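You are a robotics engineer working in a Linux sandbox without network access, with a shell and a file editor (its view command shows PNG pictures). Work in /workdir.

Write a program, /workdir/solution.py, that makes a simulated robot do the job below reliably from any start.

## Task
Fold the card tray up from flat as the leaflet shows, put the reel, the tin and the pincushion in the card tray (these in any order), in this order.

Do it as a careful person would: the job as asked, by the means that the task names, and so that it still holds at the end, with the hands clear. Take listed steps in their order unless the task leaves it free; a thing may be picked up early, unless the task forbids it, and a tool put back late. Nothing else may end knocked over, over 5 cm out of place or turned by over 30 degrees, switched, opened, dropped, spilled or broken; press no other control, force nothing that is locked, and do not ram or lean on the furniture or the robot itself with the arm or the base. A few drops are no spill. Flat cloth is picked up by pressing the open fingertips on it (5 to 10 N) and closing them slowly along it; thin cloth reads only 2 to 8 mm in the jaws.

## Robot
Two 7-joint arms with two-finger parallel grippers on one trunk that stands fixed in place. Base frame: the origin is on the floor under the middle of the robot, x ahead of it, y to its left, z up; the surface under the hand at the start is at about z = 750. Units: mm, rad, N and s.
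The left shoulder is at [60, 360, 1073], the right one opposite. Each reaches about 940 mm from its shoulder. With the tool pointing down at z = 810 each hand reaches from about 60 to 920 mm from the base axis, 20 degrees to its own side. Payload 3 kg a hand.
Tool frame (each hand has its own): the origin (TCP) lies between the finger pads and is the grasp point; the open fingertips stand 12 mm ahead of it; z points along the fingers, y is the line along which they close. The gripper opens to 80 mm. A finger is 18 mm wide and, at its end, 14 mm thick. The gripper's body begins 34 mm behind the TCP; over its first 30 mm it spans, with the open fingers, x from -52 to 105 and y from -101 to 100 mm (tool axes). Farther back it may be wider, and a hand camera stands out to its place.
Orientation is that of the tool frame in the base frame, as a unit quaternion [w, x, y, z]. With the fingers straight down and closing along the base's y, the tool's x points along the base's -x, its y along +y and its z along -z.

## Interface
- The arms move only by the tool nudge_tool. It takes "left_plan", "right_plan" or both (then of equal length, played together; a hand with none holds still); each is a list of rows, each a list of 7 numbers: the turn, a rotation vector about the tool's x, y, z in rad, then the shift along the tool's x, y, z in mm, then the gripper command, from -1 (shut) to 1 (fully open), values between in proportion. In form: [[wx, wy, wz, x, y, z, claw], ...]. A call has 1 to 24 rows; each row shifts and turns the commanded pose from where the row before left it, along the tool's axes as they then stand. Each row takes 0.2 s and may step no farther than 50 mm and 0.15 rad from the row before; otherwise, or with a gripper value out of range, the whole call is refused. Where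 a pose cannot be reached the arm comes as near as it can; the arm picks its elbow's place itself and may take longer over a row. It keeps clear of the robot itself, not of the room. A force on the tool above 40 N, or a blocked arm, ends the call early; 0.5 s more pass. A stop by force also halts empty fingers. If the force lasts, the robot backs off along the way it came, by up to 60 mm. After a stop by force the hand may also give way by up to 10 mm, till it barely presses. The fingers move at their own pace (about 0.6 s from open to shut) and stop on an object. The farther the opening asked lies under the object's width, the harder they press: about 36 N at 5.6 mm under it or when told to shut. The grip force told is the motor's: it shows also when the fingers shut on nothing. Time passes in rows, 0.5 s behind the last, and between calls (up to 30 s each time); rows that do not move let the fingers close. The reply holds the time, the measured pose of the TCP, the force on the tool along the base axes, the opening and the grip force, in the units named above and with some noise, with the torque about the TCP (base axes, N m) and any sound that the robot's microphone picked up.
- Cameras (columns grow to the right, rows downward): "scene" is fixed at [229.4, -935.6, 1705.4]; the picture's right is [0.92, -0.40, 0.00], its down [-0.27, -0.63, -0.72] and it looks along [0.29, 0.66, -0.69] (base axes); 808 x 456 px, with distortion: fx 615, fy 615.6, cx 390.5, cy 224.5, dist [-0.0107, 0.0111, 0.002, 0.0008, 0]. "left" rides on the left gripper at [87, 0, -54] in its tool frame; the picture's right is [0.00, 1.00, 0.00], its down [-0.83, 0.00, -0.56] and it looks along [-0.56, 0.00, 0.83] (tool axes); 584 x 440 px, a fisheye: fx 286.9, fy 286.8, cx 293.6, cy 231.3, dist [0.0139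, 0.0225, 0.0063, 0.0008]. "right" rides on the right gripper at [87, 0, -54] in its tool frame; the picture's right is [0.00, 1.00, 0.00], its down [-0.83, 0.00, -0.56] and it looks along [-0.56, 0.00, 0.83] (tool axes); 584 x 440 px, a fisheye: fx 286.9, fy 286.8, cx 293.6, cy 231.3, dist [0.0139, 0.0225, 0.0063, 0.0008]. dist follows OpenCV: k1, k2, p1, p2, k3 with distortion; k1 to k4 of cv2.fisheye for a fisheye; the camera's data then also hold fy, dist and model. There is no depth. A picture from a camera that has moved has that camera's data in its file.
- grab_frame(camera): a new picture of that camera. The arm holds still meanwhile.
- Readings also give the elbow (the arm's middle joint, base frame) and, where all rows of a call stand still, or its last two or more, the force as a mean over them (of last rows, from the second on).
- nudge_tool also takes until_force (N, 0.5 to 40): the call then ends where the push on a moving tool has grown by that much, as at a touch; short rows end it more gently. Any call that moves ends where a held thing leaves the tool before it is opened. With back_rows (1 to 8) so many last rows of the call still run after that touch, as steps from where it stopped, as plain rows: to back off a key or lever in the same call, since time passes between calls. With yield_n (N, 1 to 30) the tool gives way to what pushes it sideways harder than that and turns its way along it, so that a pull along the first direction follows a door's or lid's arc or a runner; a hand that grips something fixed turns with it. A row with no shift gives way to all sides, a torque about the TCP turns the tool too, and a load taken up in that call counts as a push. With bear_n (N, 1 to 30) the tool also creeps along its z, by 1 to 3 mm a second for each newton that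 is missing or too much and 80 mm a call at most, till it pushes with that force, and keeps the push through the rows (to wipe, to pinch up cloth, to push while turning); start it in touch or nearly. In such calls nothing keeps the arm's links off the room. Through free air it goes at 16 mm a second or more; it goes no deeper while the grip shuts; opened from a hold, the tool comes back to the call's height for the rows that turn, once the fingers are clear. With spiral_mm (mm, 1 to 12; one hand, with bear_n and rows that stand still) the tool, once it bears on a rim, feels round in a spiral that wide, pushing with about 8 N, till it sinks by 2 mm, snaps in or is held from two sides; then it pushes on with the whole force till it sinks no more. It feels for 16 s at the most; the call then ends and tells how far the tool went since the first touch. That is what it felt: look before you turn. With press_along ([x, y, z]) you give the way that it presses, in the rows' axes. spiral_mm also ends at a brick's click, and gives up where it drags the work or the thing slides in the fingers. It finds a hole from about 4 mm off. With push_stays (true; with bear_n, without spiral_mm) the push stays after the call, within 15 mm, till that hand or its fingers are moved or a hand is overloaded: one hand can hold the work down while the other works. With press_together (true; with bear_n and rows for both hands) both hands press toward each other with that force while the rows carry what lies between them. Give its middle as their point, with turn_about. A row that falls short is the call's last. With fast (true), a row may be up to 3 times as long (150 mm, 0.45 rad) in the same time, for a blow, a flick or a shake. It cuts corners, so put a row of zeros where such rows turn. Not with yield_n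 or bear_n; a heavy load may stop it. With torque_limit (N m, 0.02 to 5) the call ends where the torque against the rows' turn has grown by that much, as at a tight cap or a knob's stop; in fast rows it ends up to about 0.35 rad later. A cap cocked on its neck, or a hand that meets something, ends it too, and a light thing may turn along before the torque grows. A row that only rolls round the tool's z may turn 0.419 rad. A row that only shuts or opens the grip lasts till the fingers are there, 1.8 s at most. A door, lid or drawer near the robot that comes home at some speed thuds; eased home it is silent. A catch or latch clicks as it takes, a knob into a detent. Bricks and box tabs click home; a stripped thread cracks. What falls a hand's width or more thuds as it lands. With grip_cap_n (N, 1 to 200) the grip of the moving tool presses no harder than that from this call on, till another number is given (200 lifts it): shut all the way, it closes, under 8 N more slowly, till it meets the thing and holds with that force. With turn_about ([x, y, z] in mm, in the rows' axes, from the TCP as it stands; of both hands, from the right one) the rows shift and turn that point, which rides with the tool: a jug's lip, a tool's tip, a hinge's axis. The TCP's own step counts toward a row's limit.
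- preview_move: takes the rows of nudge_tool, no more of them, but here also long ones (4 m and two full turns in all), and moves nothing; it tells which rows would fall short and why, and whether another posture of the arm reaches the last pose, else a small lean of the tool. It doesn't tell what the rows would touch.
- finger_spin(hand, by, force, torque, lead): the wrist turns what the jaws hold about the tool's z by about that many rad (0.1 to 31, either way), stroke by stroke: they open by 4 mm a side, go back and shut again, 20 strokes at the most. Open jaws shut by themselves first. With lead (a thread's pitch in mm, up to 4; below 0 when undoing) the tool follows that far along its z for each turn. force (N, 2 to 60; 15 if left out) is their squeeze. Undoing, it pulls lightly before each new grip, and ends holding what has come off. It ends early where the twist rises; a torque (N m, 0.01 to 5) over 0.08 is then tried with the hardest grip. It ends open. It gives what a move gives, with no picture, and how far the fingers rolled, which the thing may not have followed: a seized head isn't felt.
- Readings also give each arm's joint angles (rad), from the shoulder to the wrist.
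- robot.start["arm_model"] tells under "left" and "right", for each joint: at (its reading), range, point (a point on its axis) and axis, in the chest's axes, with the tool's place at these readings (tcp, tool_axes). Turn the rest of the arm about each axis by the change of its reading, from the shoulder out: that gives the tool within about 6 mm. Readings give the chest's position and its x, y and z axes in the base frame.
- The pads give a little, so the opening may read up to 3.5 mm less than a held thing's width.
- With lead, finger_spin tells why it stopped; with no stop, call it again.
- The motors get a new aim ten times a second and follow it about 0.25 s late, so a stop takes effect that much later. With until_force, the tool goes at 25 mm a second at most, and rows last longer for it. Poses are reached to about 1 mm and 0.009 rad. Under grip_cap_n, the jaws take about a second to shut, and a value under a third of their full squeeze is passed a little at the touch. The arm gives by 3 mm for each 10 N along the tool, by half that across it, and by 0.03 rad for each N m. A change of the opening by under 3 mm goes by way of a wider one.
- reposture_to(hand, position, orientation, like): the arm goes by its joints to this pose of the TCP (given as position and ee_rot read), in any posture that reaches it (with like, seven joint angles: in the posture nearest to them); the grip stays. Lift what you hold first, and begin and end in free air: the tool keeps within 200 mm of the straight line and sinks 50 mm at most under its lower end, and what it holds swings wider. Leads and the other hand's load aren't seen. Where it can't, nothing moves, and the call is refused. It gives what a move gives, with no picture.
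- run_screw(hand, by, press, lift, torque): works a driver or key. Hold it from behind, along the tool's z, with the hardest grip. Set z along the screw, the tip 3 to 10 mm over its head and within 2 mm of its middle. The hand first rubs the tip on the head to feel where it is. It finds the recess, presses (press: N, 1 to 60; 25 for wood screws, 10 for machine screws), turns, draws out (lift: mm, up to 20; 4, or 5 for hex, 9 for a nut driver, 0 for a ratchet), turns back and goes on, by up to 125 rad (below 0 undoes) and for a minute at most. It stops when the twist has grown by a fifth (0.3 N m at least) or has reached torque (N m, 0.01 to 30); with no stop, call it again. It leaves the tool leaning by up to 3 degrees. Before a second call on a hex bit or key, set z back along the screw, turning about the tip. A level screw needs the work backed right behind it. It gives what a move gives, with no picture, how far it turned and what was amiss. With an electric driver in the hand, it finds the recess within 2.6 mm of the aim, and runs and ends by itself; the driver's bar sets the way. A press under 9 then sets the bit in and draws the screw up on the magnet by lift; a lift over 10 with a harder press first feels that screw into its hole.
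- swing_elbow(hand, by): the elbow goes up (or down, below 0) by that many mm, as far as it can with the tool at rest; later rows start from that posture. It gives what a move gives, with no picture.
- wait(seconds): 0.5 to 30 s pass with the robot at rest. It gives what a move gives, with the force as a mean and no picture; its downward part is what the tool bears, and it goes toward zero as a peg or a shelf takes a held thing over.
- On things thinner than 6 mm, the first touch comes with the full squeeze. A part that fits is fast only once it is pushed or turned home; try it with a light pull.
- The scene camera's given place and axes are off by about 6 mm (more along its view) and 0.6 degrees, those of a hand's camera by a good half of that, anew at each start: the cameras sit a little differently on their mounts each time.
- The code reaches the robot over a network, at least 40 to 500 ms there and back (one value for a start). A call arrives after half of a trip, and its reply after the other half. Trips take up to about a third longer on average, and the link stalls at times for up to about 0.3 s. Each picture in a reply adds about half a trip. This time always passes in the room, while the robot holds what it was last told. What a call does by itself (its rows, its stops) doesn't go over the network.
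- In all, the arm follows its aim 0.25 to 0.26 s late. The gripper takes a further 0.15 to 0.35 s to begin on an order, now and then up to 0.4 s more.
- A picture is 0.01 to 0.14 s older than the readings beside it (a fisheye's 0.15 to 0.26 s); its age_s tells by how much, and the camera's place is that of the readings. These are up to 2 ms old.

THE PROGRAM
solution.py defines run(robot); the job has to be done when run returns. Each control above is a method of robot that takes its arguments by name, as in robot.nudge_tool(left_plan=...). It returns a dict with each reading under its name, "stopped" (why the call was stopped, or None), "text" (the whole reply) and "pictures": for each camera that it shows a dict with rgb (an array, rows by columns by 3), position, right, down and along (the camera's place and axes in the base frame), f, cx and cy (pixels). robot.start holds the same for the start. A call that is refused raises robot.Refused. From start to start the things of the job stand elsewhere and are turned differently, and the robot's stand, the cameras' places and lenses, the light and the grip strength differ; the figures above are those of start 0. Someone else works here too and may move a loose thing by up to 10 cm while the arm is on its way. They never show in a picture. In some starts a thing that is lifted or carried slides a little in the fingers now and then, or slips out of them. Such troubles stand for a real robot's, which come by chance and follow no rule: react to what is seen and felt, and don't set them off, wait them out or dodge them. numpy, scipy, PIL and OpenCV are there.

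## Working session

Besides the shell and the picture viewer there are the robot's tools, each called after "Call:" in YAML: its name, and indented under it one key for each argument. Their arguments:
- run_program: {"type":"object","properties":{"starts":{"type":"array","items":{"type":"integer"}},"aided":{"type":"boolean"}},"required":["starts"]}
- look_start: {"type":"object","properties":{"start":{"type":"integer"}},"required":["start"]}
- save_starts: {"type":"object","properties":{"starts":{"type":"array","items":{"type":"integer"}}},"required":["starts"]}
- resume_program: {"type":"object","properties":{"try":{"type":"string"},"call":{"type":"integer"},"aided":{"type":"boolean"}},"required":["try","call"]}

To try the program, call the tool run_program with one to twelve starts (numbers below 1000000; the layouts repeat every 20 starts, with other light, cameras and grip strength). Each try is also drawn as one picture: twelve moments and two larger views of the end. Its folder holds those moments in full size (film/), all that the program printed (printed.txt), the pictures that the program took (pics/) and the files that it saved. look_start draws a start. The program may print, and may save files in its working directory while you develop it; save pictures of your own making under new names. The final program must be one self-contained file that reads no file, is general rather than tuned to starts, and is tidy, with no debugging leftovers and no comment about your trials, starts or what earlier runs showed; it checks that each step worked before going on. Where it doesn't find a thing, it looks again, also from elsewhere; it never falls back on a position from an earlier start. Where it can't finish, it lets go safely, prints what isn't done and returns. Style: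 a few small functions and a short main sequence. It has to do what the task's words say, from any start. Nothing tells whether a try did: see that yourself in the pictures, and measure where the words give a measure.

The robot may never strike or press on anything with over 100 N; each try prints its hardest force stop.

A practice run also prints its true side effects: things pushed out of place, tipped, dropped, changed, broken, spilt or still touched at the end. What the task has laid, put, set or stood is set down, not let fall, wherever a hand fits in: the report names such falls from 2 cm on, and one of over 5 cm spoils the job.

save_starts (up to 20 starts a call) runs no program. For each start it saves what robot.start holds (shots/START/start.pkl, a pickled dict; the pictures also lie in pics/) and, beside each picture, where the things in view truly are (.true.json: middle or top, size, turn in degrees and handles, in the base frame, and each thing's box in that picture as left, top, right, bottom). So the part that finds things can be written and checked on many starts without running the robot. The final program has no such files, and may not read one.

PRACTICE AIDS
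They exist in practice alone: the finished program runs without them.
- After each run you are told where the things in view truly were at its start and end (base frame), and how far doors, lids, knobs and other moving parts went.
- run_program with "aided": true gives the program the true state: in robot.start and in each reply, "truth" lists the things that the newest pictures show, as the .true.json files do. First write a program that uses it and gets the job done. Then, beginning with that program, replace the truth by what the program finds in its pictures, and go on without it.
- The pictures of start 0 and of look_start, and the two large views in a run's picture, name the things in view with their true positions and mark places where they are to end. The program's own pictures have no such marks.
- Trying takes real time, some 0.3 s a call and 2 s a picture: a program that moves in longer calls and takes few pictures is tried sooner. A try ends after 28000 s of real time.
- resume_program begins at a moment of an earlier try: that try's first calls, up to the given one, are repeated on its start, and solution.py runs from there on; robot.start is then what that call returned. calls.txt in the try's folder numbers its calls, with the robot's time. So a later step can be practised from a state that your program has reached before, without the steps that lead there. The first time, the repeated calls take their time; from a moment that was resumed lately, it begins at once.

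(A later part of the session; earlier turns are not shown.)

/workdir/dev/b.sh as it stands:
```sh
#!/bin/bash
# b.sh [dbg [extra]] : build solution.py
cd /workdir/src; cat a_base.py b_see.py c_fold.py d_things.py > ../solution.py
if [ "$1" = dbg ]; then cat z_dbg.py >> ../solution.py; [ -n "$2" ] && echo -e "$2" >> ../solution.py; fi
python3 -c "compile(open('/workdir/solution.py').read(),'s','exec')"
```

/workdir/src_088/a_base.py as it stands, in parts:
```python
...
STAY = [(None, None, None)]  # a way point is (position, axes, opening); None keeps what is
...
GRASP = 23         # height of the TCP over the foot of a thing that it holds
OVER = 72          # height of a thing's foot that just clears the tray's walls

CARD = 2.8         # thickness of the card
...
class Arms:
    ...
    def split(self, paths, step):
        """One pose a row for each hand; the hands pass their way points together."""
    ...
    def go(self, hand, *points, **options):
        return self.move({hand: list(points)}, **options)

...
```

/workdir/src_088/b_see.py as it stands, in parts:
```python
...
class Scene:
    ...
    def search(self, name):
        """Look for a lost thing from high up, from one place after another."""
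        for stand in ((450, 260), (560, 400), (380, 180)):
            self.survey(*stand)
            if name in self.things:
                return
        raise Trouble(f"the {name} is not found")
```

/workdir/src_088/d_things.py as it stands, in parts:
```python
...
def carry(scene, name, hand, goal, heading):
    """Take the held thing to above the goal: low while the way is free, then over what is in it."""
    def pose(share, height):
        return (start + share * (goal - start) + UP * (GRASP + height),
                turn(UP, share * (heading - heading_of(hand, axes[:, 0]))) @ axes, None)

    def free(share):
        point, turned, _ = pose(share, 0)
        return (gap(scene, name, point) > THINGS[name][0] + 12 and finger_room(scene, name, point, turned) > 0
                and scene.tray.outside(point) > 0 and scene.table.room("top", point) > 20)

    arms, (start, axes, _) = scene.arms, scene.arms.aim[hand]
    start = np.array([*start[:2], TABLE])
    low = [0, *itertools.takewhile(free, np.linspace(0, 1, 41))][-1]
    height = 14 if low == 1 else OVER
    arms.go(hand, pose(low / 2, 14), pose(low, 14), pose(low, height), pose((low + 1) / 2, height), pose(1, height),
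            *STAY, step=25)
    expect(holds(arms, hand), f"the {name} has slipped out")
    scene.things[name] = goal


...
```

View /workdir/pics/m.png

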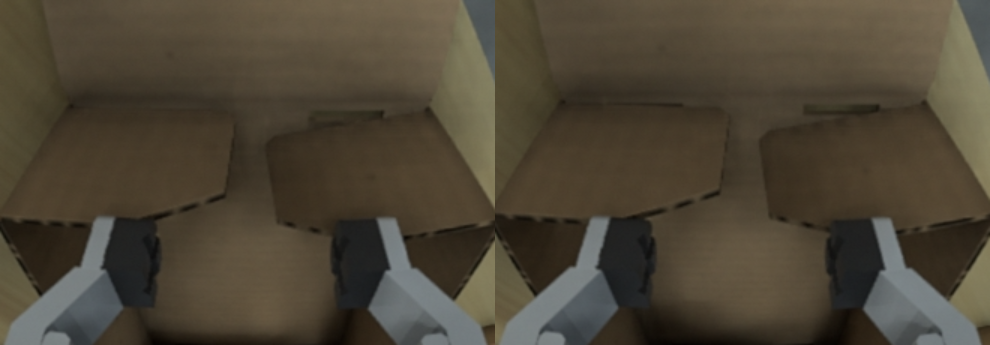

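Call:
resume_program:
  try: "088_start31"
  call: 201
  aided: true

```text
start 31: the program ran to its end; ended at 451 s after 35 calls; force stops 0; side effects: none; picture: runs/091_start31/film.png
truly, at the start (base frame, mm): card tray middle [534.0, 67.0, 751.0], turned 74.0 degrees; reel middle [564.0, -291.0, 774.0], turned -118.0 degrees; card tray inside top [530.0, 68.0, 753.0], turned 74.0 degrees; tin middle [657.0, -258.0, 764.0], turned -45.0 degrees; pincushion middle [566.0, 355.0, 767.0], turned 33.0 degrees; card tray right back ear middle [481.0, 223.0, 751.0], turned to 0.0 degrees (shut 90.0, open 0.0); card tray right outer wall middle [572.0, 199.0, 751.0], turned to 0.0 degrees (shut 90.0, open 0.0); card tray back wall middle [442.0, 94.0, 751.0], turned to 0.0 degrees (shut 90.0, open 0.0); card tray right wall top middle [581.0, 230.0, 751.0], turned to 0.0 degrees (shut 90.0, open 0.0); card tray right inner wall middle [590.0, 261.0, 751.0], turned to 0.0 degrees (shut 90.0, open 0.0); card tray right front ear middle [662.0, 170.0, 751.0], turned to 0.0 degrees (shut 90.0, open 0.0); card tray front wall middle [625.0, 41.0, 751.0], turned to 0.0 degrees (shut 90.0, open 0.0); card tray left front ear middle [587.0, -88.0, 751.0], turned to 0.0 degrees (shut 90.0, open 0.0); card tray left inner wall middle [478.0, -126.0, 751.0], turned to 0.0 degrees (shut 90.0, open 0.0); card tray left wall top middle [486.0, -96.0, 751.0], turned to 0.0 degrees (shut 90.0, open 0.0); card tray left back ear middle [406.0, -36.0, 751.0], turned to 0.0 degrees (shut 90.0, open 0.0)
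truly, at the end (base frame, mm): card tray middle [555.0, 55.0, 751.0], turned 53.0 degrees; reel middle [564.0, -291.0, 774.0], turned -118.0 degrees; card tray inside top [552.0, 57.0, 753.0], turned 53.0 degrees; tin middle [657.0, -258.0, 764.0], turned -45.0 degrees; pincushion middle [569.0, 380.0, 767.0], turned 33.0 degrees; card tray right wall top middle [617.0, 140.0, 810.0], turned to 88.6 degrees (shut 90.0, open 0.0); card tray right inner wall middle [615.0, 137.0, 781.0], turned to 90.7 degrees (shut 90.0, open 0.0); card tray right outer wall middle [619.0, 142.0, 781.0], turned to 89.5 degrees (shut 90.0, open 0.0); card tray left front ear middle [521.0, -57.0, 782.0], turned to 79.7 degrees (shut 90.0, open 0.0); card tray left back ear middle [460.0, -7.0, 782.0], turned to 86.5 degrees (shut 90.0, open 0.0); card tray right front ear middle [649.0, 116.0, 782.0], turned to 89.5 degrees (shut 90.0, open 0.0); card tray right back ear middle [586.0, 163.0, 782.0], turned to 89.5 degrees (shut 90.0, open 0.0); card tray left outer wall middle [473.0, -55.0, 752.0], turned to 0.6 degrees (shut 90.0, open 0.0); card tray left wall top middle [454.0, -81.0, 752.0], turned to -0.0 degrees (shut 90.0, open 0.0); card tray front wall middle [610.0, 14.0, 781.0], turned to 84.7 degrees (shut 90.0, open 0.0); card tray back wall middle [499.0, 96.0, 781.0], turned to 85.0 degrees (shut 90.0, open 0.0)
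truly, parts that move: card tray right back ear turns from 90 (shut) to 0 (open) degrees: 0 at the start, -4.9 to 158.7 on the way, 89.5 at the end; card tray right outer wall turns from 90 (shut) to 0 (open) degrees: 0 at the start, -0.1 to 90.5 on the way, 89.5 at the end; card tray back wall turns from 90 (shut) to 0 (open) degrees: 0 at the start, 0 to 139.3 on the way, 85 at the end; card tray right wall top turns from 90 (shut) to 0 (open) degrees: 0 at the start, 0 to 90.1 on the way, 88.6 at the end; card tray right inner wall turns from 90 (shut) to 0 (open) degrees: 0 at the start, 0 to 137.3 on the way, 90.7 at the end; card tray right front ear turns from 90 (shut) to 0 (open) degrees: 0 at the start, -6.3 to 164.4 on the way, 89.5 at the end; card tray front wall turns from 90 (shut) to 0 (open) degrees: 0 at the start, 0 to 139.9 on the way, 84.7 at the end; card tray left front ear turns from 90 (shut) to 0 (open) degrees: 0 at the start, -6.3 to 152.3 on the way, 79.7 at the end
True
```

```bash
cd /workdir && for s in 25 31 36 38; do echo "#### $s"; sed -E "s/'//g; s/ +/ /g; s/\[ /[/g" runs/088_start$s/log.txt | grep -v "FIT\|LOOK\|grab\|SHOWS.*False" | grep -B5 -A16 "not in the jaws" | grep -E "SHOWS|pick_up|TROUBLE" | sed -E 's/ F\[[^]]*\]//g' | cut -c1-130; done
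```

```text
#### 25
61 travel<pick_up l* p[80. 182.1 126.9] w80.1 g0 | r p[-257.4 -160.2 199.6] w79.8 g0 
 SHOWS pincushion True [468.8 145.2] err None 
64 pick_up<set_aside l* p[80.6 178.4 75.7] w80.1 g0 | r p[-257.5 -160.3 199.5] w79.8 g0 
65 lower<pick_up {until_force: 8} l* p[81.6 178.6 23. ] w80.1 g0 | r p[-257.6 -160.4 199.4] w79.8 g0 
66 pick_up<set_aside l* p[81.6 178.5 22.8] w0.3 g29 | r p[-257.4 -160.5 199.4] w79.8 g0 
 TROUBLE the pincushion is not in the jaws
 SHOWS pincushion True [441.3 93.7] err None 
 SHOWS pincushion True [440.8 91.2] err None 
76 travel<pick_up l* p[21.3 190.9 125.4] w80.1 g0 | r p[-257.4 -160.3 199.6] w79.8 g0 
 SHOWS pincushion True [440.8 92.4] err None 
79 pick_up<set_aside l* p[21.2 190.9 74.6] w80.1 g0 | r p[-257.3 -160.3 199.6] w79.8 g0 
80 lower<pick_up {until_force: 8} l* p[20.9 190.1 23.6] w80.1 g0 | r p[-257.4 -160.6 199.4] w79.8 g0 
81 pick_up<set_aside l* p[20.9 190.1 23.7] w45.8 g41 | r p[-257.3 -160.5 199.4] w79.8 g0 
82 pick_up<set_aside l* p[21.7 189.7 36.8] w45.8 g41 | r p[-257.4 -160.6 199.4] w79.8 g0 
#### 31
406 travel<pick_up l p[201.4 281.4 230.7] w80.0 g0 | r* p[-228.2 -292. 126.8] w80.2 g0 
 SHOWS tin True [655.2 -260.2] err None 
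409 pick_up<put_in l p[201.4 281.4 230.8] w80.0 g0 | r* p[-229. -292.6 75.3] w80.2 g0 
410 lower<pick_up {until_force: 8} l p[201.4 281.3 230.7] w80.0 g0 | r* p[-227.4 -293.2 23.9] w80.2 g0 
411 pick_up<put_in l p[201.5 281.3 230.7] w80.0 g0 | r* p[-227.4 -293.2 23.9] w0.0 g26 
 TROUBLE the tin is not in the jaws
 SHOWS reel True [583.3 104.4] err None 
 SHOWS pincushion True [613.4 145. ] err None 
 SHOWS tin True [731.7 -284.7] err None 
 SHOWS tin True [732.2 -284.7] err None 
423 travel<pick_up l p[201.1 281.5 230.7] w80.0 g0 | r* p[-196.1 -368.3 124.4] w79.7 g0 
 SHOWS tin True [731.5 -285.3] err None 
426 pick_up<put_in l p[201.2 281.3 230.6] w80.0 g0 | r* p[-195.6 -368.5 72.8] w79.7 g0 
427 lower<pick_up {until_force: 8} l p[201. 281.5 230.7] w80.0 g0 | r* p[-194.9 -366.8 21.9] w79.7 g0 
428 pick_up<put_in l p[201. 281.5 230.7] w80.0 g0 | r* p[-194.9 -366.8 22.1] w48.0 g34 
429 pick_up<put_in l p[201. 281.3 230.7] w80.0 g0 | r* p[-195.8 -366.8 35.8] w48.0 g33 
#### 36
361 travel<pick_up l* p[223.8 -315.5 125.5] w80.1 g0 | r p[-175.5 336.2 228.1] w79.9 g0 
 SHOWS pincushion True [764.5 275. ] err None 
364 pick_up<put_in l* p[222.3 -314.4 75. ] w80.1 g0 | r p[-175.8 336. 228.1] w79.9 g0 
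365 lower<pick_up {until_force: 8} l* p[222. -314.9 24.9] w80.1 g0 | r p[-175.6 336.1 228.1] w79.9 g0 
366 pick_up<put_in l* p[222.1 -314.8 25. ] w0.0 g24 | r p[-175.6 336.1 228.1] w79.9 g0 
 TROUBLE the pincushion is not in the jaws
 SHOWS reel True [655. -94.8] err None 
 SHOWS tin True [687.5 -140.4] err None 
 SHOWS pincushion True [764.8 198.7] err None 
 SHOWS pincushion True [764.3 197.2] err None 
378 travel<pick_up l* p[162.6 -266.9 123. ] w79.7 g0 | r p[-176.4 335.8 228.1] w79.9 g0 
 SHOWS pincushion True [764. 197.5] err None 
381 pick_up<put_in l* p[162.7 -268.6 72.4] w79.7 g0 | r p[-176.1 336.1 228.2] w79.9 g0 
382 lower<pick_up {until_force: 8} l* p[161.2 -265.7 24.5] w79.7 g0 | r p[-176.3 335.9 228.1] w79.9 g0 
383 pick_up<put_in l* p[161.2 -265.7 24.6] w45.7 g29 | r p[-176.3 335.9 228.1] w79.9 g0 
384 pick_up<put_in l* p[161.1 -265.8 37.5] w45.7 g30 | r p[-176.3 335.9 228.1] w79.9 g0 
#### 38
43 travel<pick_up l p[348.9 -41.6 228.7] w80.0 g0 | r* p[-212.3 -173.7 126.9] w67.9 g0 
 SHOWS reel True [659. -120.5] err None 
46 pick_up<set_aside l p[348.9 -41.6 228.8] w80.0 g0 | r* p[-210.1 -178.6 76.1] w67.9 g0 
47 lower<pick_up {until_force: 8} l p[348.9 -41.7 228.7] w80.0 g0 | r* p[-211.3 -179.4 24.3] w67.9 g0 
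48 pick_up<set_aside l p[348.9 -41.7 228.7] w80.0 g0 | r* p[-211.3 -179.4 24.4] w0.0 g18 
 TROUBLE the reel is not in the jaws
 SHOWS reel True [677. -204.5] err None 
 SHOWS reel True [676. -205.] err None 
57 travel<pick_up l p[348.6 -41.7 228.6] w80.0 g0 | r* p[-299.8 -184.8 123. ] w68.1 g0 
 SHOWS reel True [675.3 -205.7] err None 
60 pick_up<set_aside l p[348.6 -41.7 228.6] w80.0 g0 | r* p[-296.6 -182.1 78.5] w68.1 g0 
61 lower<pick_up {until_force: 8} l p[348.5 -41.7 228.6] w80.0 g0 | r* p[-297.7 -183.5 25. ] w68.1 g0 
62 pick_up<set_aside l p[348.5 -41.8 228.6] w80.0 g0 | r* p[-297.6 -183.5 25. ] w33.5 g22 
63 pick_up<set_aside l p[348.5 -41.8 228.6] w80.0 g0 | r* p[-297.6 -184.5 39.4] w33.5 g22 
```

```bash
cd /workdir && for s in 35 39; do echo "#### $s"; sed -E "s/'//g; s/ +/ /g; s/\[ /[/g" runs/088_start$s/log.txt | grep -v "grab\|SHOWS.*False" | grep -B17 -A22 "come down on something" | grep -v "travel\|reposture" | cut -c1-150; done
```

```text
#### 35
336 LOOK right 
 FIT 15 [613.9 -95.1] 131.2 0.84 
 SHOWS tin True [653.1 -138.2] err None 
340 LOOK right 
 SHOWS reel True [509. -355.] err None 
343 LOOK right 
 SHOWS reel True [508.5 -354.5] err None 
344 pick_up<put_in l p[338.3 -144.7 228.8] F[-0.3 -0. 0.4] w30.2 g0 | r* p[-126.3 248.3 74.7] F[0.1 -0.3 0. ] w67.7 g0 
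345 lower<pick_up {until_force: 8} l p[338.3 -144.6 228.8] F[0.4 -0.3 -0.4] w30.2 g0 | r* p[-126. 247.9 24.7] F[0. 0. 1.] w67.7 g0 
346 pick_up<put_in l p[338.3 -144.6 228.8] F[0. -0.4 -0.4] w30.2 g0 | r* p[-126. 247.9 24.7] F[0.1 -0.5 0.1] w33.6 g24 
347 pick_up<put_in l p[338.3 -144.6 228.8] F[-0.5 -0.2 -0.8] w30.2 g0 | r* p[-126.1 247.7 37.2] F[0.5 0.5 -1. ] w33.6 g24 
348 carry<put_in l p[338.4 -144.6 228.8] F[0.3 -0.5 0. ] w30.2 g0 | r* p[0.4 -0.9 93.7] F[-0.1 -1. 0.7] w33.7 g24 
349 set_down<put_in {until_force: 3} l p[338.3 -144.6 228.8] F[0.8 -0.8 0.5] w30.2 g0 | r* p[0.2 0.4 71.7] F[0.5 -0.5 0.5] w33.7 g25 
 TROUBLE the reel has come down on something
350 let_go_safely<fill_tray l p[338.3 -144.6 228.8] F[0. 0. 0.6] w30.2 g0 | r* p[0.2 0.4 71.7] F[-0.2 0.3 0.7] w33.7 g24 
351 rise<let_go_safely l p[338.2 -144.6 228.7] F[-0. -0.6 -0.5] w30.2 g0 | r* p[-0.3 -0.4 94.5] F[-0.7 0.4 0.3] w33.7 g24 
352 let_go_safely<fill_tray l p[338.3 -144.7 228.7] F[-0.1 0.1 0. ] w30.2 g0 | r* p[-125.3 248.8 94.8] F[-0.3 -0.5 -0.2] w33.7 g24 
353 set_down<let_go_safely {until_force: 3} l p[338.3 -144.6 228.8] F[-0.1 -0.3 -0.2] w30.2 g0 | r* p[-125.7 250. 35.5] F[-0.1 0.6 -0.6] w33.7 g24 
354 set_down<let_go_safely l p[338.3 -144.6 228.8] F[0.4 1. 0.3] w30.2 g0 | r* p[-125.6 249.9 35.4] F[0.3 0.2 -0.1] w47.5 g0 
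355 rise<set_down l p[338.3 -144.3 228.9] F[0.6 -0. 0.3] w30.2 g0 | r* p[-126.9 250.6 142. ] F[0.1 0.4 0.1] w47.5 g0 
356 release<let_go l* p[338.3 -144.4 228.8] F[0.1 -0.9 -0.4] w50.2 g0 | r* p[-126.9 249.9 141.1] F[-0.2 0.2 0.2] w67.7 g0 
357 rise<let_go l* p[338.1 -144.6 228.7] F[0.3 0.2 0.5] w50.2 g0 | r* p[-125.9 250.6 170.8] F[0.4 0.5 0.1] w67.7 g0 
360 LOOK right 
 FIT 15 [603. -110.] 140.5 0.39 
 SHOWS tin True [617.6 -183.2] err None 
363 LOOK right 
 SHOWS reel True [509.6 -356.7] err None 
366 LOOK right 
 SHOWS reel True [508.9 -356.4] err None 
367 pick_up<put_in l p[311.7 -215.6 228.9] F[0.7 1.1 0.6] w50.2 g0 | r* p[-85.4 249.2 73.8] F[0.8 0.3 0.3] w67.6 g0 
368 lower<pick_up {until_force: 8} l p[311.6 -215.7 228.8] F[0.5 -0.5 -0.1] w50.2 g0 | r* p[-84.8 249.7 23.6] F[-0. 0.4 -0.1] w67.6 g0 
369 pick_up<put_in l p[311.6 -215.7 228.8] F[-0.4 0.2 0.1] w50.2 g0 | r* p[-84.8 249.8 23.6] F[-0.2 -0.3 -0.2] w33.9 g24 
370 pick_up<put_in l p[311.6 -215.7 228.8] F[0.8 -0.2 0.1] w50.2 g0 | r* p[-84.9 249.7 37.6] F[0.3 0.8 0.7] w33.9 g24 
#### 39
374 LOOK right 
 FIT 15 [461.1 -126.2] 129.0 0.76 
 SHOWS reel True [464.5 -128.3] err None 
378 LOOK right 
 SHOWS tin True [405.3 -475.8] err None 
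381 LOOK right 
 SHOWS tin True [403.8 -475.3] err None 
382 pick_up<put_in l p[272. -222.1 229.7] F[0.8 0.8 0. ] w29.7 g0 | r* p[-235.1 262.6 73.4] F[0.7 -0.1 0.8] w79.3 g0 
383 lower<pick_up {until_force: 8} l p[271.7 -222.2 229.6] F[0. -0.1 1. ] w29.7 g0 | r* p[-236.8 263.5 22.4] F[0.4 -0.8 0.1] w79.3 g0 
384 pick_up<put_in l p[271.8 -222.2 229.6] F[-0.9 -0.4 -0.3] w29.7 g0 | r* p[-236.8 263.5 22.5] F[-0. 0.3 -0.1] w47.8 g32 
385 pick_up<put_in l p[271.7 -222.2 229.6] F[-0.4 0.7 -0.2] w29.7 g0 | r* p[-236.7 263.2 37.1] F[-0. 0.9 -0.3] w47.8 g32 
386 carry<put_in l p[272. -222.3 229.6] F[-0.3 -0.5 0.1] w29.7 g0 | r* p[-56.4 -1.8 95.5] F[0.1 1.5 3.2] w46.5 g32 
387 set_down<put_in {until_force: 3} l p[271.8 -222.2 229.6] F[-0.5 0.2 -0.6] w29.7 g0 | r* p[-57.1 -1.8 95.6] F[-0.2 -0.6 0. ] w46.5 g32 
 TROUBLE the tin has come down on something
388 let_go_safely<fill_tray l p[271.8 -222.2 229.6] F[0.5 0.1 -0.3] w29.7 g0 | r* p[-59. -1. 95.7] F[-0.8 0.4 0.3] w46.5 g31 
389 rise<let_go_safely l p[271.8 -222.2 229.6] F[-0. 0.4 0. ] w29.7 g0 | r* p[-59. -1.1 95.7] F[0.1 -0.3 0.4] w46.5 g32 
390 let_go_safely<fill_tray l p[271.7 -222.2 229.6] F[1. -0.4 -1.4] w29.7 g0 | r* p[-233.4 265.7 96.5] F[-0.2 -0.6 0. ] w46.5 g32 
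391 set_down<let_go_safely {until_force: 3} l p[271.8 -222.1 229.6] F[0.4 -0.1 0.2] w29.7 g0 | r* p[-235.2 264.8 36.4] F[-0.6 -0.4 0. ] w46.6 g32 
392 set_down<let_go_safely l p[271.8 -222.2 229.6] F[0.7 0.2 0.1] w29.7 g0 | r* p[-235.3 264.8 36.4] F[0.3 0.3 -0.1] w60.9 g0 
393 rise<set_down l p[271.6 -222.3 229.6] F[-0.2 0.3 0.3] w29.7 g0 | r* p[-235.8 265.3 140. ] F[0.2 -0.2 -0.3] w60.9 g0 
394 release<let_go l* p[271.7 -222.2 229.6] F[-0.3 -0. -0.8] w49.5 g0 | r* p[-235.5 265.4 139.8] F[-0.8 -0.7 0.2] w79.4 g0 
395 rise<let_go l* p[271.6 -222.3 229.5] F[0. 0.4 0.3] w49.5 g0 | r* p[-235.1 264.3 168.9] F[-0.2 0. 0.1] w79.4 g0 
399 LOOK right 
 FIT 15 [445. -111.5] 131.4 0.12 
 FIT 120 [463.5 -66.5] 146.5 0.45 
402 LOOK right 
 FIT 15 [472.6 -52.8] 146.7 0.47 
 SHOWS reel True [479.5 -61.6] err None 
406 LOOK right 
 SHOWS tin True [405.1 -478.3] err None 
```

```bash
cd /workdir && python3 - <<'E'
import glob,re
out=[]
for d in sorted(glob.glob('runs/088*')):
    L=open(d+'/log.txt').read().split('\n'); g=None
    for i,l in enumerate(L):
        m=re.match(r'(\d+) (\w+)<(\w+)',l)
        if not m: continue
        z=re.search(r'\* p\[\s*(\S+)\s+(\S+)\s+([^\s\]]+)\s*\].*?w([\d.]+)',l)
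        if not z: continue
        if m[2]=='lower' and m[3]=='pick_up': g=float(z[3])
        if m[2]=='set_down' and 'until_force' not in l and g is not None:
            out.append((round(float(z[3])-g-(2.8 if m[3]=='put_in' else 0),1),d,m[1],m[3]))
out.sort(); print(len(out)); print(*out[-7:],sep='\n')
p='src/d_things.py'; s=open(p).read()
old='''    arms.go(hand, pose(low / 2, 14), pose(low, 14), pose(low, height), pose((low + 1) / 2, height), pose(1, height),
            *STAY, step=25)
'''
new='''    arms.go(hand, pose(low / 2, 14), pose(low, 14), pose(low, height), pose((low + 1) / 2, height), pose(1, height),
            pose(1, min(height, 64)), step=25)
'''
assert old in s; open(p,'w').write(s.replace(old,new))
p='src/a_base.py'; s=open(p).read()
old="OVER = 72          # height of a thing's foot that just clears the tray's walls\n"
assert old in s; open(p,'w').write(s.replace(old,"OVER = 82          # height that takes a thing over the tray's walls, even if it slides a little\n"))
E
sed -E "s/'//g; s/ +/ /g; s/\[ /[/g" runs/088_start37/log.txt | grep -v "grab\|SHOWS.*False" | grep -B6 -A16 "TROUBLE stopped" | grep -v "travel\|reposture" | cut -c1-150
```

```text
59
(2.6, 'runs/088_start36', '308', 'put_in')
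(2.9, 'runs/088_start39', '416', 'put_in')
(3.1, 'runs/088_start37', '369', 'put_in')
(3.6, 'runs/088_start31', '432', 'put_in')
(4.3, 'runs/088_start36', '328', 'put_in')
(10.7, 'runs/088_start35', '354', 'let_go_safely')
(14.0, 'runs/088_start39', '392', 'let_go_safely')
 SHOWS tin True [582.5 -265.2] err None 
326 pick_up<put_in l p[239.3 258.8 233.2] F[0.5 0.4 0.8] w80.0 g0 | r* p[-268.4 -247. 75.8] F[0.3 0.5 1.5] w79.6 g0 
327 lower<pick_up {until_force: 8} l p[239.5 258.5 233. ] F[0.1 0.6 -0.8] w80.0 g0 | r* p[-272. -244.3 22.4] F[-1.7 -0.9 -0.6] w79.6 g0 
328 pick_up<put_in l p[239.5 258.5 233.1] F[-0.4 -0.6 0.2] w80.0 g0 | r* p[-272. -244.3 22.5] F[0.3 0.5 -0.1] w48.4 g22 
329 pick_up<put_in l p[239.5 258.5 233. ] F[1.1 0.1 -0.1] w80.0 g0 | r* p[-271.5 -243.7 35.9] F[0.3 0.5 -0.1] w48.4 g22 
330 carry<put_in l p[238.9 259. 233.7] F[-0.8 0.8 -0.4] w80.0 g0 | r* p[-147.2 -102.6 51.2] F[0.4 0.7 1.7] w0.1 g18 [stopped in row 10 (right hand): t
 TROUBLE stopped in row 10 (right hand): the held thing left the tool; the commanded pose is now the measured one
331 let_go_safely<fill_tray l p[239.6 258.5 233.4] F[0.5 0.2 -0.1] w80.0 g0 | r* p[-147.6 -102.8 49.6] F[-0.1 -0.6 -0.6] w0.1 g18 
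332 release<let_go l* p[240. 259.7 233.3] F[0.5 -0.3 -0.3] w80.0 g0 | r* p[-147.6 -102.8 49.6] F[-0.7 0.4 0. ] w0.1 g17 
333 rise<let_go l* p[240. 259.5 233.2] F[0.2 0.3 1.1] w80.0 g0 | r* p[-145. -102.5 170.7] F[-1. -0.2 -0.1] w0.1 g17 
336 LOOK right 
 FIT 15 [558. 100.5] 51.7 0.77 
 SHOWS tin True [545.3 -102.9] err None 
 SHOWS pincushion True [588.2 142.3] err None 
339 LOOK right 
 SHOWS tin True [546.3 -110.4] err None 
342 LOOK right 
 SHOWS tin True [545.1 -111. ] err None 
343 pick_up<put_in l p[238.9 260.8 233.4] F[-0.3 -0.2 -0.3] w80.0 g0 | r* p[-171.9 -120.2 74.1] F[-0.9 -0.3 -0.4] w79.7 g0 
344 lower<pick_up {until_force: 8} l p[238.9 260.6 233.3] F[0.7 -0.2 0.2] w80.0 g0 | r* p[-173.1 -121.7 23.8] F[-0. 0.2 0.1] w79.7 g0 
```

```bash
cd /workdir && rm -rf src_092 && cp -r src src_092 && dev/b.sh dbg
```

```text
(no output)
```

Call:
run_program:
  starts: [40,41,42,43,44,45,47,48,49,51]

```text
start 40: the program ran to its end; ended at 640 s after 319 calls; force stops 0; side effects: none; picture: runs/092_start40/film.png
truly, at the start (base frame, mm): card tray middle [562.0, -28.0, 751.0], turned 78.0 degrees; reel middle [586.0, -403.0, 774.0], turned -109.0 degrees; card tray inside top [558.0, -27.0, 753.0], turned 78.0 degrees; tin middle [503.0, -370.0, 764.0], turned 116.0 degrees; pincushion middle [598.0, 286.0, 767.0], turned 129.0 degrees; card tray left inner wall middle [521.0, -226.0, 751.0], turned to 0.0 degrees (shut 90.0, open 0.0); card tray left wall top middle [528.0, -194.0, 751.0], turned to 0.0 degrees (shut 90.0, open 0.0); card tray left back ear middle [443.0, -141.0, 751.0], turned to 0.0 degrees (shut 90.0, open 0.0); card tray back wall middle [468.0, -9.0, 751.0], turned to 0.0 degrees (shut 90.0, open 0.0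); card tray left outer wall middle [534.0, -163.0, 751.0], turned to 0.0 degrees (shut 90.0, open 0.0); card tray right back ear middle [497.0, 123.0, 751.0], turned to 0.0 degrees (shut 90.0, open 0.0); card tray right outer wall middle [590.0, 107.0, 751.0], turned to 0.0 degrees (shut 90.0, open 0.0); card tray left front ear middle [627.0, -179.0, 751.0], turned to 0.0 degrees (shut 90.0, open 0.0); card tray right wall top middle [597.0, 138.0, 751.0], turned to 0.0 degrees (shut 90.0, open 0.0); card tray right inner wall middle [603.0, 169.0, 751.0], turned to 0.0 degrees (shut 90.0, open 0.0); card tray front wall middle [656.0, -47.0, 751.0], turned to 0.0 degrees (shut 90.0, open 0.0)
truly, at the end (base frame, mm): card tray middle [517.0, -55.0, 751.0], turned 124.0 degrees; reel middle [516.0, -57.0, 777.0], turned -106.0 degrees; card tray inside top [514.0, -57.0, 753.0], turned 124.0 degrees; tin middle [547.0, -104.0, 767.0], turned 119.0 degrees; pincushion middle [487.0, -10.0, 770.0], turned 133.0 degrees; card tray left wall top middle [576.0, -142.0, 810.0], turned to 80.1 degrees (shut 90.0, open 0.0); card tray right wall top middle [458.0, 32.0, 810.0], turned to 80.0 degrees (shut 90.0, open 0.0); card tray back wall middle [462.0, -92.0, 781.0], turned to 89.5 degrees (shut 90.0, open 0.0); card tray front wall middle [573.0, -16.0, 781.0], turned to 86.2 degrees (shut 90.0, open 0.0); card tray left inner wall middle [574.0, -138.0, 782.0], turned to 99.0 degrees (shut 90.0, open 0.0); card tray right inner wall middle [460.0, 29.0, 782.0], turned to 99.2 degrees (shut 90.0, open 0.0); card tray left outer wall middle [578.0, -144.0, 781.0], turned to 89.6 degrees (shut 90.0, open 0.0); card tray right outer wall middle [456.0, 35.0, 781.0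], turned to 89.6 degrees (shut 90.0, open 0.0); card tray left front ear middle [608.0, -120.0, 781.0], turned to 89.6 degrees (shut 90.0, open 0.0); card tray left back ear middle [546.0, -162.0, 780.0], turned to 89.6 degrees (shut 90.0, open 0.0); card tray right back ear middle [427.0, 11.0, 780.0], turned to 89.6 degrees (shut 90.0, open 0.0)
truly, parts that move: card tray left inner wall turns from 90 (shut) to 0 (open) degrees: 0 at the start, 0 to 137 on the way, 99 at the end; card tray left wall top turns from 90 (shut) to 0 (open) degrees: 0 at the start, 0 to 81.9 on the way, 80.1 at the end; card tray left back ear turns from 90 (shut) to 0 (open) degrees: 0 at the start, -5.8 to 157.6 on the way, 89.6 at the end; card tray back wall turns from 90 (shut) to 0 (open) degrees: 0 at the start, 0 to 139.9 on the way, 89.5 at the end; card tray left outer wall turns from 90 (shut) to 0 (open) degrees: 0 at the start, -0.1 to 90.5 on the way, 89.6 at the end; card tray right back ear turns from 90 (shut) to 0 (open) degrees: 0 at the start, -5.8 to 160.9 on the way, 89.6 at the end; card tray right outer wall turns from 90 (shut) to 0 (open) degrees: 0 at the start, 0 to 90.5 on the way, 89.6 at the end; card tray left front ear turns from 90 (shut) to 0 (open) degrees: 0 at the start, -3.6 to 159.9 on the way, 89.6 at the end
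The tray is folded and the three things are in it.

start 41: the program ran to its end; ended at 662 s after 378 calls; force stops 3, the hardest at 40 N; side effects: none; picture: runs/092_start41/film.png
truly, at the start (base frame, mm): card tray middle [509.0, 111.0, 751.0], turned -93.0 degrees; reel middle [375.0, -224.0, 774.0], turned 104.0 degrees; card tray inside top [513.0, 111.0, 753.0], turned -93.0 degrees; tin middle [366.0, -105.0, 764.0], turned 49.0 degrees; pincushion middle [448.0, 476.0, 767.0], turned -147.0 degrees; card tray right inner wall middle [498.0, -90.0, 751.0], turned to 0.0 degrees (shut 90.0, open 0.0); card tray right wall top middle [500.0, -59.0, 751.0], turned to 0.0 degrees (shut 90.0, open 0.0); card tray right outer wall middle [501.0, -26.0, 751.0], turned to 0.0 degrees (shut 90.0, open 0.0); card tray right front ear middle [407.0, -19.0, 751.0], turned to 0.0 degrees (shut 90.0, open 0.0); card tray right back ear middle [596.0, -29.0, 751.0], turned to 0.0 degrees (shut 90.0, open 0.0); card tray left inner wall middle [519.0, 312.0, 751.0], turned to 0.0 degrees (shut 90.0, open 0.0); card tray left wall top middle [518.0, 281.0, 751.0], turned to 0.0 degrees (shut 90.0, open 0.0); card tray front wall middle [413.0, 116.0, 751.0], turned to 0.0 degrees (shut 90.0, open 0.0); card tray left outer wall middle [516.0, 248.0, 751.0], turned to 0.0 degrees (shut 90.0, open 0.0); card tray back wall middle [604.0, 106.0, 751.0], turned to 0.0 degrees (shut 90.0, open 0.0); card tray left back ear middle [610.0, 240.0, 751.0], turned to 0.0 degrees (shut 90.0, open 0.0)
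truly, at the end (base frame, mm): card tray middle [490.0, -108.0, 751.0], turned -48.0 degrees; reel middle [487.0, -109.0, 777.0], turned 106.0 degrees; card tray inside top [493.0, -105.0, 753.0], turned -48.0 degrees; tin middle [527.0, -151.0, 767.0], turned 51.0 degrees; pincushion middle [453.0, -71.0, 770.0], turned -145.0 degrees; card tray right wall top middle [560.0, -186.0, 810.0], turned to 86.7 degrees (shut 90.0, open 0.0); card tray left wall top middle [420.0, -30.0, 810.0], turned to 89.7 degrees (shut 90.0, open 0.0); card tray front wall middle [440.0, -152.0, 781.0], turned to 89.7 degrees (shut 90.0, open 0.0); card tray back wall middle [541.0, -62.0, 781.0], turned to 85.8 degrees (shut 90.0, open 0.0); card tray right inner wall middle [558.0, -183.0, 781.0], turned to 92.6 degrees (shut 90.0, open 0.0); card tray left inner wall middle [422.0, -32.0, 781.0], turned to 89.6 degrees (shut 90.0, open 0.0); card tray right outer wall middle [562.0, -189.0, 781.0], turned to 89.5 degrees (shut 90.0, open 0.0); card tray left outer wall middle [417.0, -27.0, 781.0], turned to 89.5 degrees (shut 90.0, open 0.0); card tray left back ear middle [449.0, -4.0, 781.0], turned to 89.5 degrees (shut 90.0, open 0.0); leaflet middle [788.0, 78.0, 883.0], turned -88.0 degrees
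truly, parts that move: card tray right inner wall turns from 90 (shut) to 0 (open) degrees: 0 at the start, 0 to 136.3 on the way, 92.6 at the end; card tray right wall top turns from 90 (shut) to 0 (open) degrees: 0 at the start, 0 to 87.7 on the way, 86.7 at the end; card tray right outer wall turns from 90 (shut) to 0 (open) degrees: 0 at the start, -0.1 to 90.5 on the way, 89.5 at the end; card tray right front ear turns from 90 (shut) to 0 (open) degrees: 0 at the start, -8.9 to 157.9 on the way, 89.6 at the end; card tray right back ear turns from 90 (shut) to 0 (open) degrees: 0 at the start, -4 to 164 on the way, 89.5 at the end; card tray left inner wall turns from 90 (shut) to 0 (open) degrees: 0 at the start, 0 to 108.9 on the way, 89.6 at the end; card tray left wall top turns from 90 (shut) to 0 (open) degrees: 0 at the start, -0.1 to 97.6 on the way, 89.7 at the end; card tray front wall turns from 90 (shut) to 0 (open) degrees: 0 at the start, 0 to 141.6 on the way, 89.7 at the end
The tray is folded and the three things are in it.

start 42: the program ran to its end; ended at 826 s after 382 calls; force stops 0; side effects: none; picture: runs/092_start42/film.png
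truly, at the start (base frame, mm): card tray middle [552.0, 45.0, 751.0], turned 119.0 degrees; reel middle [758.0, -112.0, 774.0], turned -118.0 degrees; card tray inside top [548.0, 43.0, 753.0], turned 119.0 degrees; tin middle [570.0, -260.0, 764.0], turned 20.0 degrees; pincushion middle [667.0, 288.0, 767.0], turned -130.0 degrees; card tray left back ear middle [535.0, -119.0, 751.0], turned to 0.0 degrees (shut 90.0, open 0.0); card tray right front ear middle [568.0, 208.0, 751.0], turned to 0.0 degrees (shut 90.0, open 0.0); card tray left wall top middle [635.0, -103.0, 751.0], turned to 0.0 degrees (shut 90.0, open 0.0); card tray left inner wall middle [650.0, -131.0, 751.0], turned to 0.0 degrees (shut 90.0, open 0.0); card tray left outer wall middle [619.0, -75.0, 751.0], turned to 0.0 degrees (shut 90.0, open 0.0); card tray back wall middle [468.0, -2.0, 751.0], turned to 0.0 degrees (shut 90.0, open 0.0); card tray right inner wall middle [453.0, 221.0, 751.0], turned to 0.0 degrees (shut 90.0, open 0.0); card tray right wall top middle [469.0, 193.0, 751.0], turned to 0.0 degrees (shut 90.0, open 0.0); card tray right outer wall middle [485.0, 165.0, 751.0], turned to 0.0 degrees (shut 90.0, open 0.0); card tray front wall middle [635.0, 92.0, 751.0], turned to 0.0 degrees (shut 90.0, open 0.0); card tray right back ear middle [404.0, 116.0, 751.0], turned to 0.0 degrees (shut 90.0, open 0.0)
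truly, at the end (base frame, mm): card tray middle [551.0, -71.0, 751.0], turned 124.0 degrees; reel middle [550.0, -72.0, 777.0], turned -116.0 degrees; card tray inside top [547.0, -73.0, 753.0], turned 124.0 degrees; tin middle [582.0, -119.0, 767.0], turned 23.0 degrees; pincushion middle [521.0, -27.0, 770.0], turned -124.0 degrees; card tray right wall top middle [492.0, 16.0, 810.0], turned to 80.6 degrees (shut 90.0, open 0.0); card tray left wall top middle [609.0, -159.0, 810.0], turned to 78.8 degrees (shut 90.0, open 0.0); card tray back wall middle [495.0, -108.0, 781.0], turned to 89.7 degrees (shut 90.0, open 0.0); card tray front wall middle [608.0, -33.0, 781.0], turned to 85.0 degrees (shut 90.0, open 0.0); card tray right inner wall middle [494.0, 13.0, 782.0], turned to 98.6 degrees (shut 90.0, open 0.0); card tray left inner wall middle [607.0, -155.0, 782.0], turned to 100.3 degrees (shut 90.0, open 0.0); card tray right outer wall middle [490.0, 19.0, 781.0], turned to 89.6 degrees (shut 90.0, open 0.0); card tray left outer wall middle [611.0, -161.0, 781.0], turned to 89.6 degrees (shut 90.0, open 0.0); card tray right front ear middle [525.0, 38.0, 782.0], turned to 89.5 degrees (shut 90.0, open 0.0); card tray right back ear middle [462.0, -4.0, 779.0], turned to 89.6 degrees (shut 90.0, open 0.0); card tray left back ear middle [578.0, -179.0, 779.0], turned to 89.6 degrees (shut 90.0, open 0.0)
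truly, parts that move: card tray left back ear turns from 90 (shut) to 0 (open) degrees: 0 at the start, -4.9 to 159 on the way, 89.6 at the end; card tray right front ear turns from 90 (shut) to 0 (open) degrees: 0 at the start, -4.4 to 156.7 on the way, 89.5 at the end; card tray left wall top turns from 90 (shut) to 0 (open) degrees: 0 at the start, 0 to 80.6 on the way, 78.8 at the end; card tray left inner wall turns from 90 (shut) to 0 (open) degrees: 0 at the start, 0 to 137.7 on the way, 100.3 at the end; card tray left outer wall turns from 90 (shut) to 0 (open) degrees: 0 at the start, -0.1 to 90.5 on the way, 89.6 at the end; card tray back wall turns from 90 (shut) to 0 (open) degrees: 0 at the start, 0 to 139.2 on the way, 89.7 at the end; card tray right inner wall turns from 90 (shut) to 0 (open) degrees: 0 at the start, 0 to 133.9 on the way, 98.6 at the end; card tray right wall top turns from 90 (shut) to 0 (open) degrees: 0 at the start, 0 to 82 on the way, 80.6 at the end
The tray is folded and the three things are in it.

start 43: the program ran to its end; ended at 639 s after 345 calls; force stops 0; side effects: none; picture: runs/092_start43/film.png
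truly, at the start (base frame, mm): card tray middle [687.0, -63.0, 751.0], turned -82.0 degrees; reel middle [704.0, -436.0, 774.0], turned 13.0 degrees; card tray inside top [691.0, -63.0, 753.0], turned -82.0 degrees; tin middle [818.0, -465.0, 764.0], turned 81.0 degrees; pincushion middle [811.0, 167.0, 767.0], turned -2.0 degrees; card tray right front ear middle [612.0, -210.0, 751.0], turned to 0.0 degrees (shut 90.0, open 0.0); card tray left inner wall middle [659.0, 136.0, 751.0], turned to 0.0 degrees (shut 90.0, open 0.0); card tray right inner wall middle [714.0, -263.0, 751.0], turned to 0.0 degrees (shut 90.0, open 0.0); card tray left wall top middle [663.0, 105.0, 751.0], turned to 0.0 degrees (shut 90.0, open 0.0); card tray left front ear middle [575.0, 57.0, 751.0], turned to 0.0 degrees (shut 90.0, open 0.0); card tray left outer wall middle [668.0, 73.0, 751.0], turned to 0.0 degrees (shut 90.0, open 0.0); card tray right wall top middle [710.0, -232.0, 751.0], turned to 0.0 degrees (shut 90.0, open 0.0); card tray right outer wall middle [705.0, -200.0, 751.0], turned to 0.0 degrees (shut 90.0, open 0.0); card tray left back ear middle [761.0, 83.0, 751.0], turned to 0.0 degrees (shut 90.0, open 0.0); card tray front wall middle [592.0, -77.0, 751.0], turned to 0.0 degrees (shut 90.0, open 0.0); card tray right back ear middle [798.0, -184.0, 751.0], turned to 0.0 degrees (shut 90.0, open 0.0)
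truly, at the end (base frame, mm): card tray middle [656.0, 84.0, 751.0], turned -125.0 degrees; reel middle [653.0, 85.0, 777.0], turned 17.0 degrees; card tray inside top [659.0, 82.0, 753.0], turned -125.0 degrees; tin middle [621.0, 38.0, 767.0], turned 85.0 degrees; pincushion middle [687.0, 129.0, 770.0], turned -7.0 degrees; card tray left wall top middle [717.0, 170.0, 810.0], turned to 79.0 degrees (shut 90.0, open 0.0); card tray right wall top middle [595.0, -2.0, 810.0], turned to 80.2 degrees (shut 90.0, open 0.0); card tray front wall middle [601.0, 123.0, 781.0], turned to 89.7 degrees (shut 90.0, open 0.0); card tray back wall middle [712.0, 45.0, 781.0], turned to 86.1 degrees (shut 90.0, open 0.0); card tray left inner wall middle [714.0, 167.0, 782.0], turned to 100.2 degrees (shut 90.0, open 0.0); card tray right inner wall middle [597.0, 1.0, 782.0], turned to 99.0 degrees (shut 90.0, open 0.0); card tray left outer wall middle [718.0, 173.0, 781.0], turned to 89.6 degrees (shut 90.0, open 0.0); card tray right outer wall middle [593.0, -5.0, 781.0], turned to 89.6 degrees (shut 90.0, open 0.0); leaflet middle [954.0, -177.0, 883.0], turned -87.0 degrees
truly, parts that move: card tray right front ear turns from 90 (shut) to 0 (open) degrees: 0 at the start, -4.9 to 164 on the way, 89.6 at the end; card tray left inner wall turns from 90 (shut) to 0 (open) degrees: 0 at the start, 0 to 136.8 on the way, 100.2 at the end; card tray right inner wall turns from 90 (shut) to 0 (open) degrees: 0 at the start, 0 to 136.1 on the way, 99 at the end; card tray left wall top turns from 90 (shut) to 0 (open) degrees: 0 at the start, 0 to 80.6 on the way, 79 at the end; card tray left front ear turns from 90 (shut) to 0 (open) degrees: 0 at the start, -4.9 to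 159.4 on the way, 89.6 at the end; card tray left outer wall turns from 90 (shut) to 0 (open) degrees: 0 at the start, -0.1 to 90.6 on the way, 89.6 at the end; card tray right wall top turns from 90 (shut) to 0 (open) degrees: 0 at the start, 0 to 81.6 on the way, 80.2 at the end; card tray right outer wall turns from 90 (shut) to 0 (open) degrees: 0 at the start, 0 to 90.5 on the way, 89.6 at the end
The tray is folded and the three things are in it.

start 44: the program ran to its end; ended at 626 s after 343 calls; force stops 2, the hardest at 40 N; side effects: none; picture: runs/092_start44/film.png
truly, at the start (base frame, mm): card tray middle [566.0, 66.0, 751.0], turned -110.0 degrees; reel middle [490.0, -282.0, 774.0], turned -94.0 degrees; card tray inside top [570.0, 64.0, 753.0], turned -110.0 degrees; tin middle [575.0, -265.0, 764.0], turned 119.0 degrees; pincushion middle [663.0, 372.0, 767.0], turned -89.0 degrees; card tray left front ear middle [523.0, 224.0, 751.0], turned to 0.0 degrees (shut 90.0, open 0.0); card tray left inner wall middle [635.0, 255.0, 751.0], turned to 0.0 degrees (shut 90.0, open 0.0); card tray left wall top middle [624.0, 225.0, 751.0], turned to 0.0 degrees (shut 90.0, open 0.0); card tray left outer wall middle [613.0, 195.0, 751.0], turned to 0.0 degrees (shut 90.0, open 0.0); card tray left back ear middle [701.0, 160.0, 751.0], turned to 0.0 degrees (shut 90.0, open 0.0); card tray front wall middle [476.0, 98.0, 751.0], turned to 0.0 degrees (shut 90.0, open 0.0); card tray right inner wall middle [498.0, -124.0, 751.0], turned to 0.0 degrees (shut 90.0, open 0.0); card tray right wall top middle [509.0, -94.0, 751.0], turned to 0.0 degrees (shut 90.0, open 0.0); card tray back wall middle [656.0, 33.0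, 751.0], turned to 0.0 degrees (shut 90.0, open 0.0); card tray right outer wall middle [520.0, -64.0, 751.0], turned to 0.0 degrees (shut 90.0, open 0.0); card tray right back ear middle [609.0, -93.0, 751.0], turned to 0.0 degrees (shut 90.0, open 0.0)
truly, at the end (base frame, mm): card tray middle [509.0, 64.0, 751.0], turned -126.0 degrees; reel middle [509.0, 59.0, 777.0], turned -79.0 degrees; card tray inside top [512.0, 61.0, 753.0], turned -126.0 degrees; tin middle [474.0, 18.0, 767.0], turned 123.0 degrees; pincushion middle [540.0, 109.0, 770.0], turned -85.0 degrees; card tray right wall top middle [447.0, -21.0, 810.0], turned to 80.5 degrees (shut 90.0, open 0.0); card tray left wall top middle [571.0, 149.0, 810.0], turned to 84.5 degrees (shut 90.0, open 0.0); card tray front wall middle [455.0, 103.0, 781.0], turned to 89.8 degrees (shut 90.0, open 0.0); card tray back wall middle [564.0, 23.0, 781.0], turned to 86.5 degrees (shut 90.0, open 0.0); card tray right inner wall middle [449.0, -18.0, 782.0], turned to 98.7 degrees (shut 90.0, open 0.0); card tray left inner wall middle [569.0, 146.0, 782.0], turned to 94.7 degrees (shut 90.0, open 0.0); card tray right outer wall middle [445.0, -24.0, 781.0], turned to 89.6 degrees (shut 90.0, open 0.0); card tray left outer wall middle [573.0, 151.0, 781.0], turned to 89.5 degrees (shut 90.0, open 0.0); card tray right back ear middle [478.0, -44.0, 781.0], turned to 89.6 degrees (shut 90.0, open 0.0); card tray left back ear middle [602.0, 126.0, 781.0], turned to 89.5 degrees (shut 90.0, open 0.0); card tray left front ear middle [542.0, 170.0, 779.0], turned to 89.6 degrees (shut 90.0, open 0.0)
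truly, parts that move: card tray left front ear turns from 90 (shut) to 0 (open) degrees: 0 at the start, -4.9 to 157.4 on the way, 89.6 at the end; card tray left inner wall turns from 90 (shut) to 0 (open) degrees: 0 at the start, 0 to 134.4 on the way, 94.7 at the end; card tray left wall top turns from 90 (shut) to 0 (open) degrees: 0 at the start, 0 to 86 on the way, 84.5 at the end; card tray left outer wall turns from 90 (shut) to 0 (open) degrees: 0 at the start, 0 to 90.5 on the way, 89.5 at the end; card tray left back ear turns from 90 (shut) to 0 (open) degrees: 0 at the start, -5 to 164.1 on the way, 89.5 at the end; card tray front wall turns from 90 (shut) to 0 (open) degrees: 0 at the start, 0 to 138.9 on the way, 89.8 at the end; card tray right inner wall turns from 90 (shut) to 0 (open) degrees: 0 at the start, 0 to 137.3 on the way, 98.7 at the end; card tray right wall top turns from 90 (shut) to 0 (open) degrees: 0 at the start, 0 to 82 on the way, 80.5 at the end
The tray is folded and the three things are in it.

start 45: the program ran to its end; ended at 873 s after 474 calls; force stops 1, the hardest at 40 N; side effects: none; picture: runs/092_start45/film.png
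truly, at the start (base frame, mm): card tray middle [618.0, 15.0, 751.0], turned 72.0 degrees; reel middle [593.0, -273.0, 774.0], turned -17.0 degrees; card tray inside top [614.0, 16.0, 753.0], turned 72.0 degrees; tin middle [689.0, -255.0, 764.0], turned -6.0 degrees; pincushion middle [469.0, 142.0, 767.0], turned -175.0 degrees; card tray right back ear middle [569.0, 172.0, 751.0], turned to 0.0 degrees (shut 90.0, open 0.0); card tray right inner wall middle [679.0, 207.0, 751.0], turned to 0.0 degrees (shut 90.0, open 0.0); card tray right wall top middle [669.0, 177.0, 751.0], turned to 0.0 degrees (shut 90.0, open 0.0); card tray right outer wall middle [659.0, 146.0, 751.0], turned to 0.0 degrees (shut 90.0, open 0.0); card tray back wall middle [526.0, 44.0, 751.0], turned to 0.0 degrees (shut 90.0, open 0.0); card tray left inner wall middle [556.0, -177.0, 751.0], turned to 0.0 degrees (shut 90.0, open 0.0); card tray right front ear middle [748.0, 114.0, 751.0], turned to 0.0 degrees (shut 90.0, open 0.0); card tray left wall top middle [566.0, -147.0, 751.0], turned to 0.0 degrees (shut 90.0, open 0.0); card tray left outer wall middle [576.0, -116.0, 751.0], turned to 0.0 degrees (shut 90.0, open 0.0); card tray left back ear middle [487.0, -85.0, 751.0], turned to 0.0 degrees (shut 90.0, open 0.0); card tray left front ear middle [666.0, -142.0, 751.0], turned to 0.0 degrees (shut 90.0, open 0.0)
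truly, at the end (base frame, mm): card tray middle [556.0, 68.0, 751.0], turned 56.0 degrees; reel middle [555.0, 69.0, 777.0], turned -39.0 degrees; card tray inside top [553.0, 70.0, 753.0], turned 56.0 degrees; tin middle [524.0, 24.0, 767.0], turned -10.0 degrees; pincushion middle [588.0, 111.0, 770.0], turned -179.0 degrees; card tray left wall top middle [497.0, -19.0, 810.0], turned to 79.7 degrees (shut 90.0, open 0.0); card tray right wall top middle [615.0, 155.0, 810.0], turned to 81.3 degrees (shut 90.0, open 0.0); card tray back wall middle [501.0, 105.0, 781.0], turned to 89.5 degrees (shut 90.0, open 0.0); card tray front wall middle [613.0, 29.0, 781.0], turned to 85.1 degrees (shut 90.0, open 0.0); card tray left inner wall middle [499.0, -16.0, 782.0], turned to 99.5 degrees (shut 90.0, open 0.0); card tray right inner wall middle [613.0, 152.0, 782.0], turned to 97.9 degrees (shut 90.0, open 0.0); card tray left outer wall middle [495.0, -22.0, 781.0], turned to 89.6 degrees (shut 90.0, open 0.0); card tray right outer wall middle [617.0, 158.0, 781.0], turned to 89.6 degrees (shut 90.0, open 0.0); card tray left back ear middle [467.0, 2.0, 780.0], turned to 89.6 degrees (shut 90.0, open 0.0); card tray right back ear middle [585.0, 176.0, 780.0], turned to 89.6 degrees (shut 90.0, open 0.0); leaflet middle [922.0, 0.0, 883.0], turned -82.0 degrees
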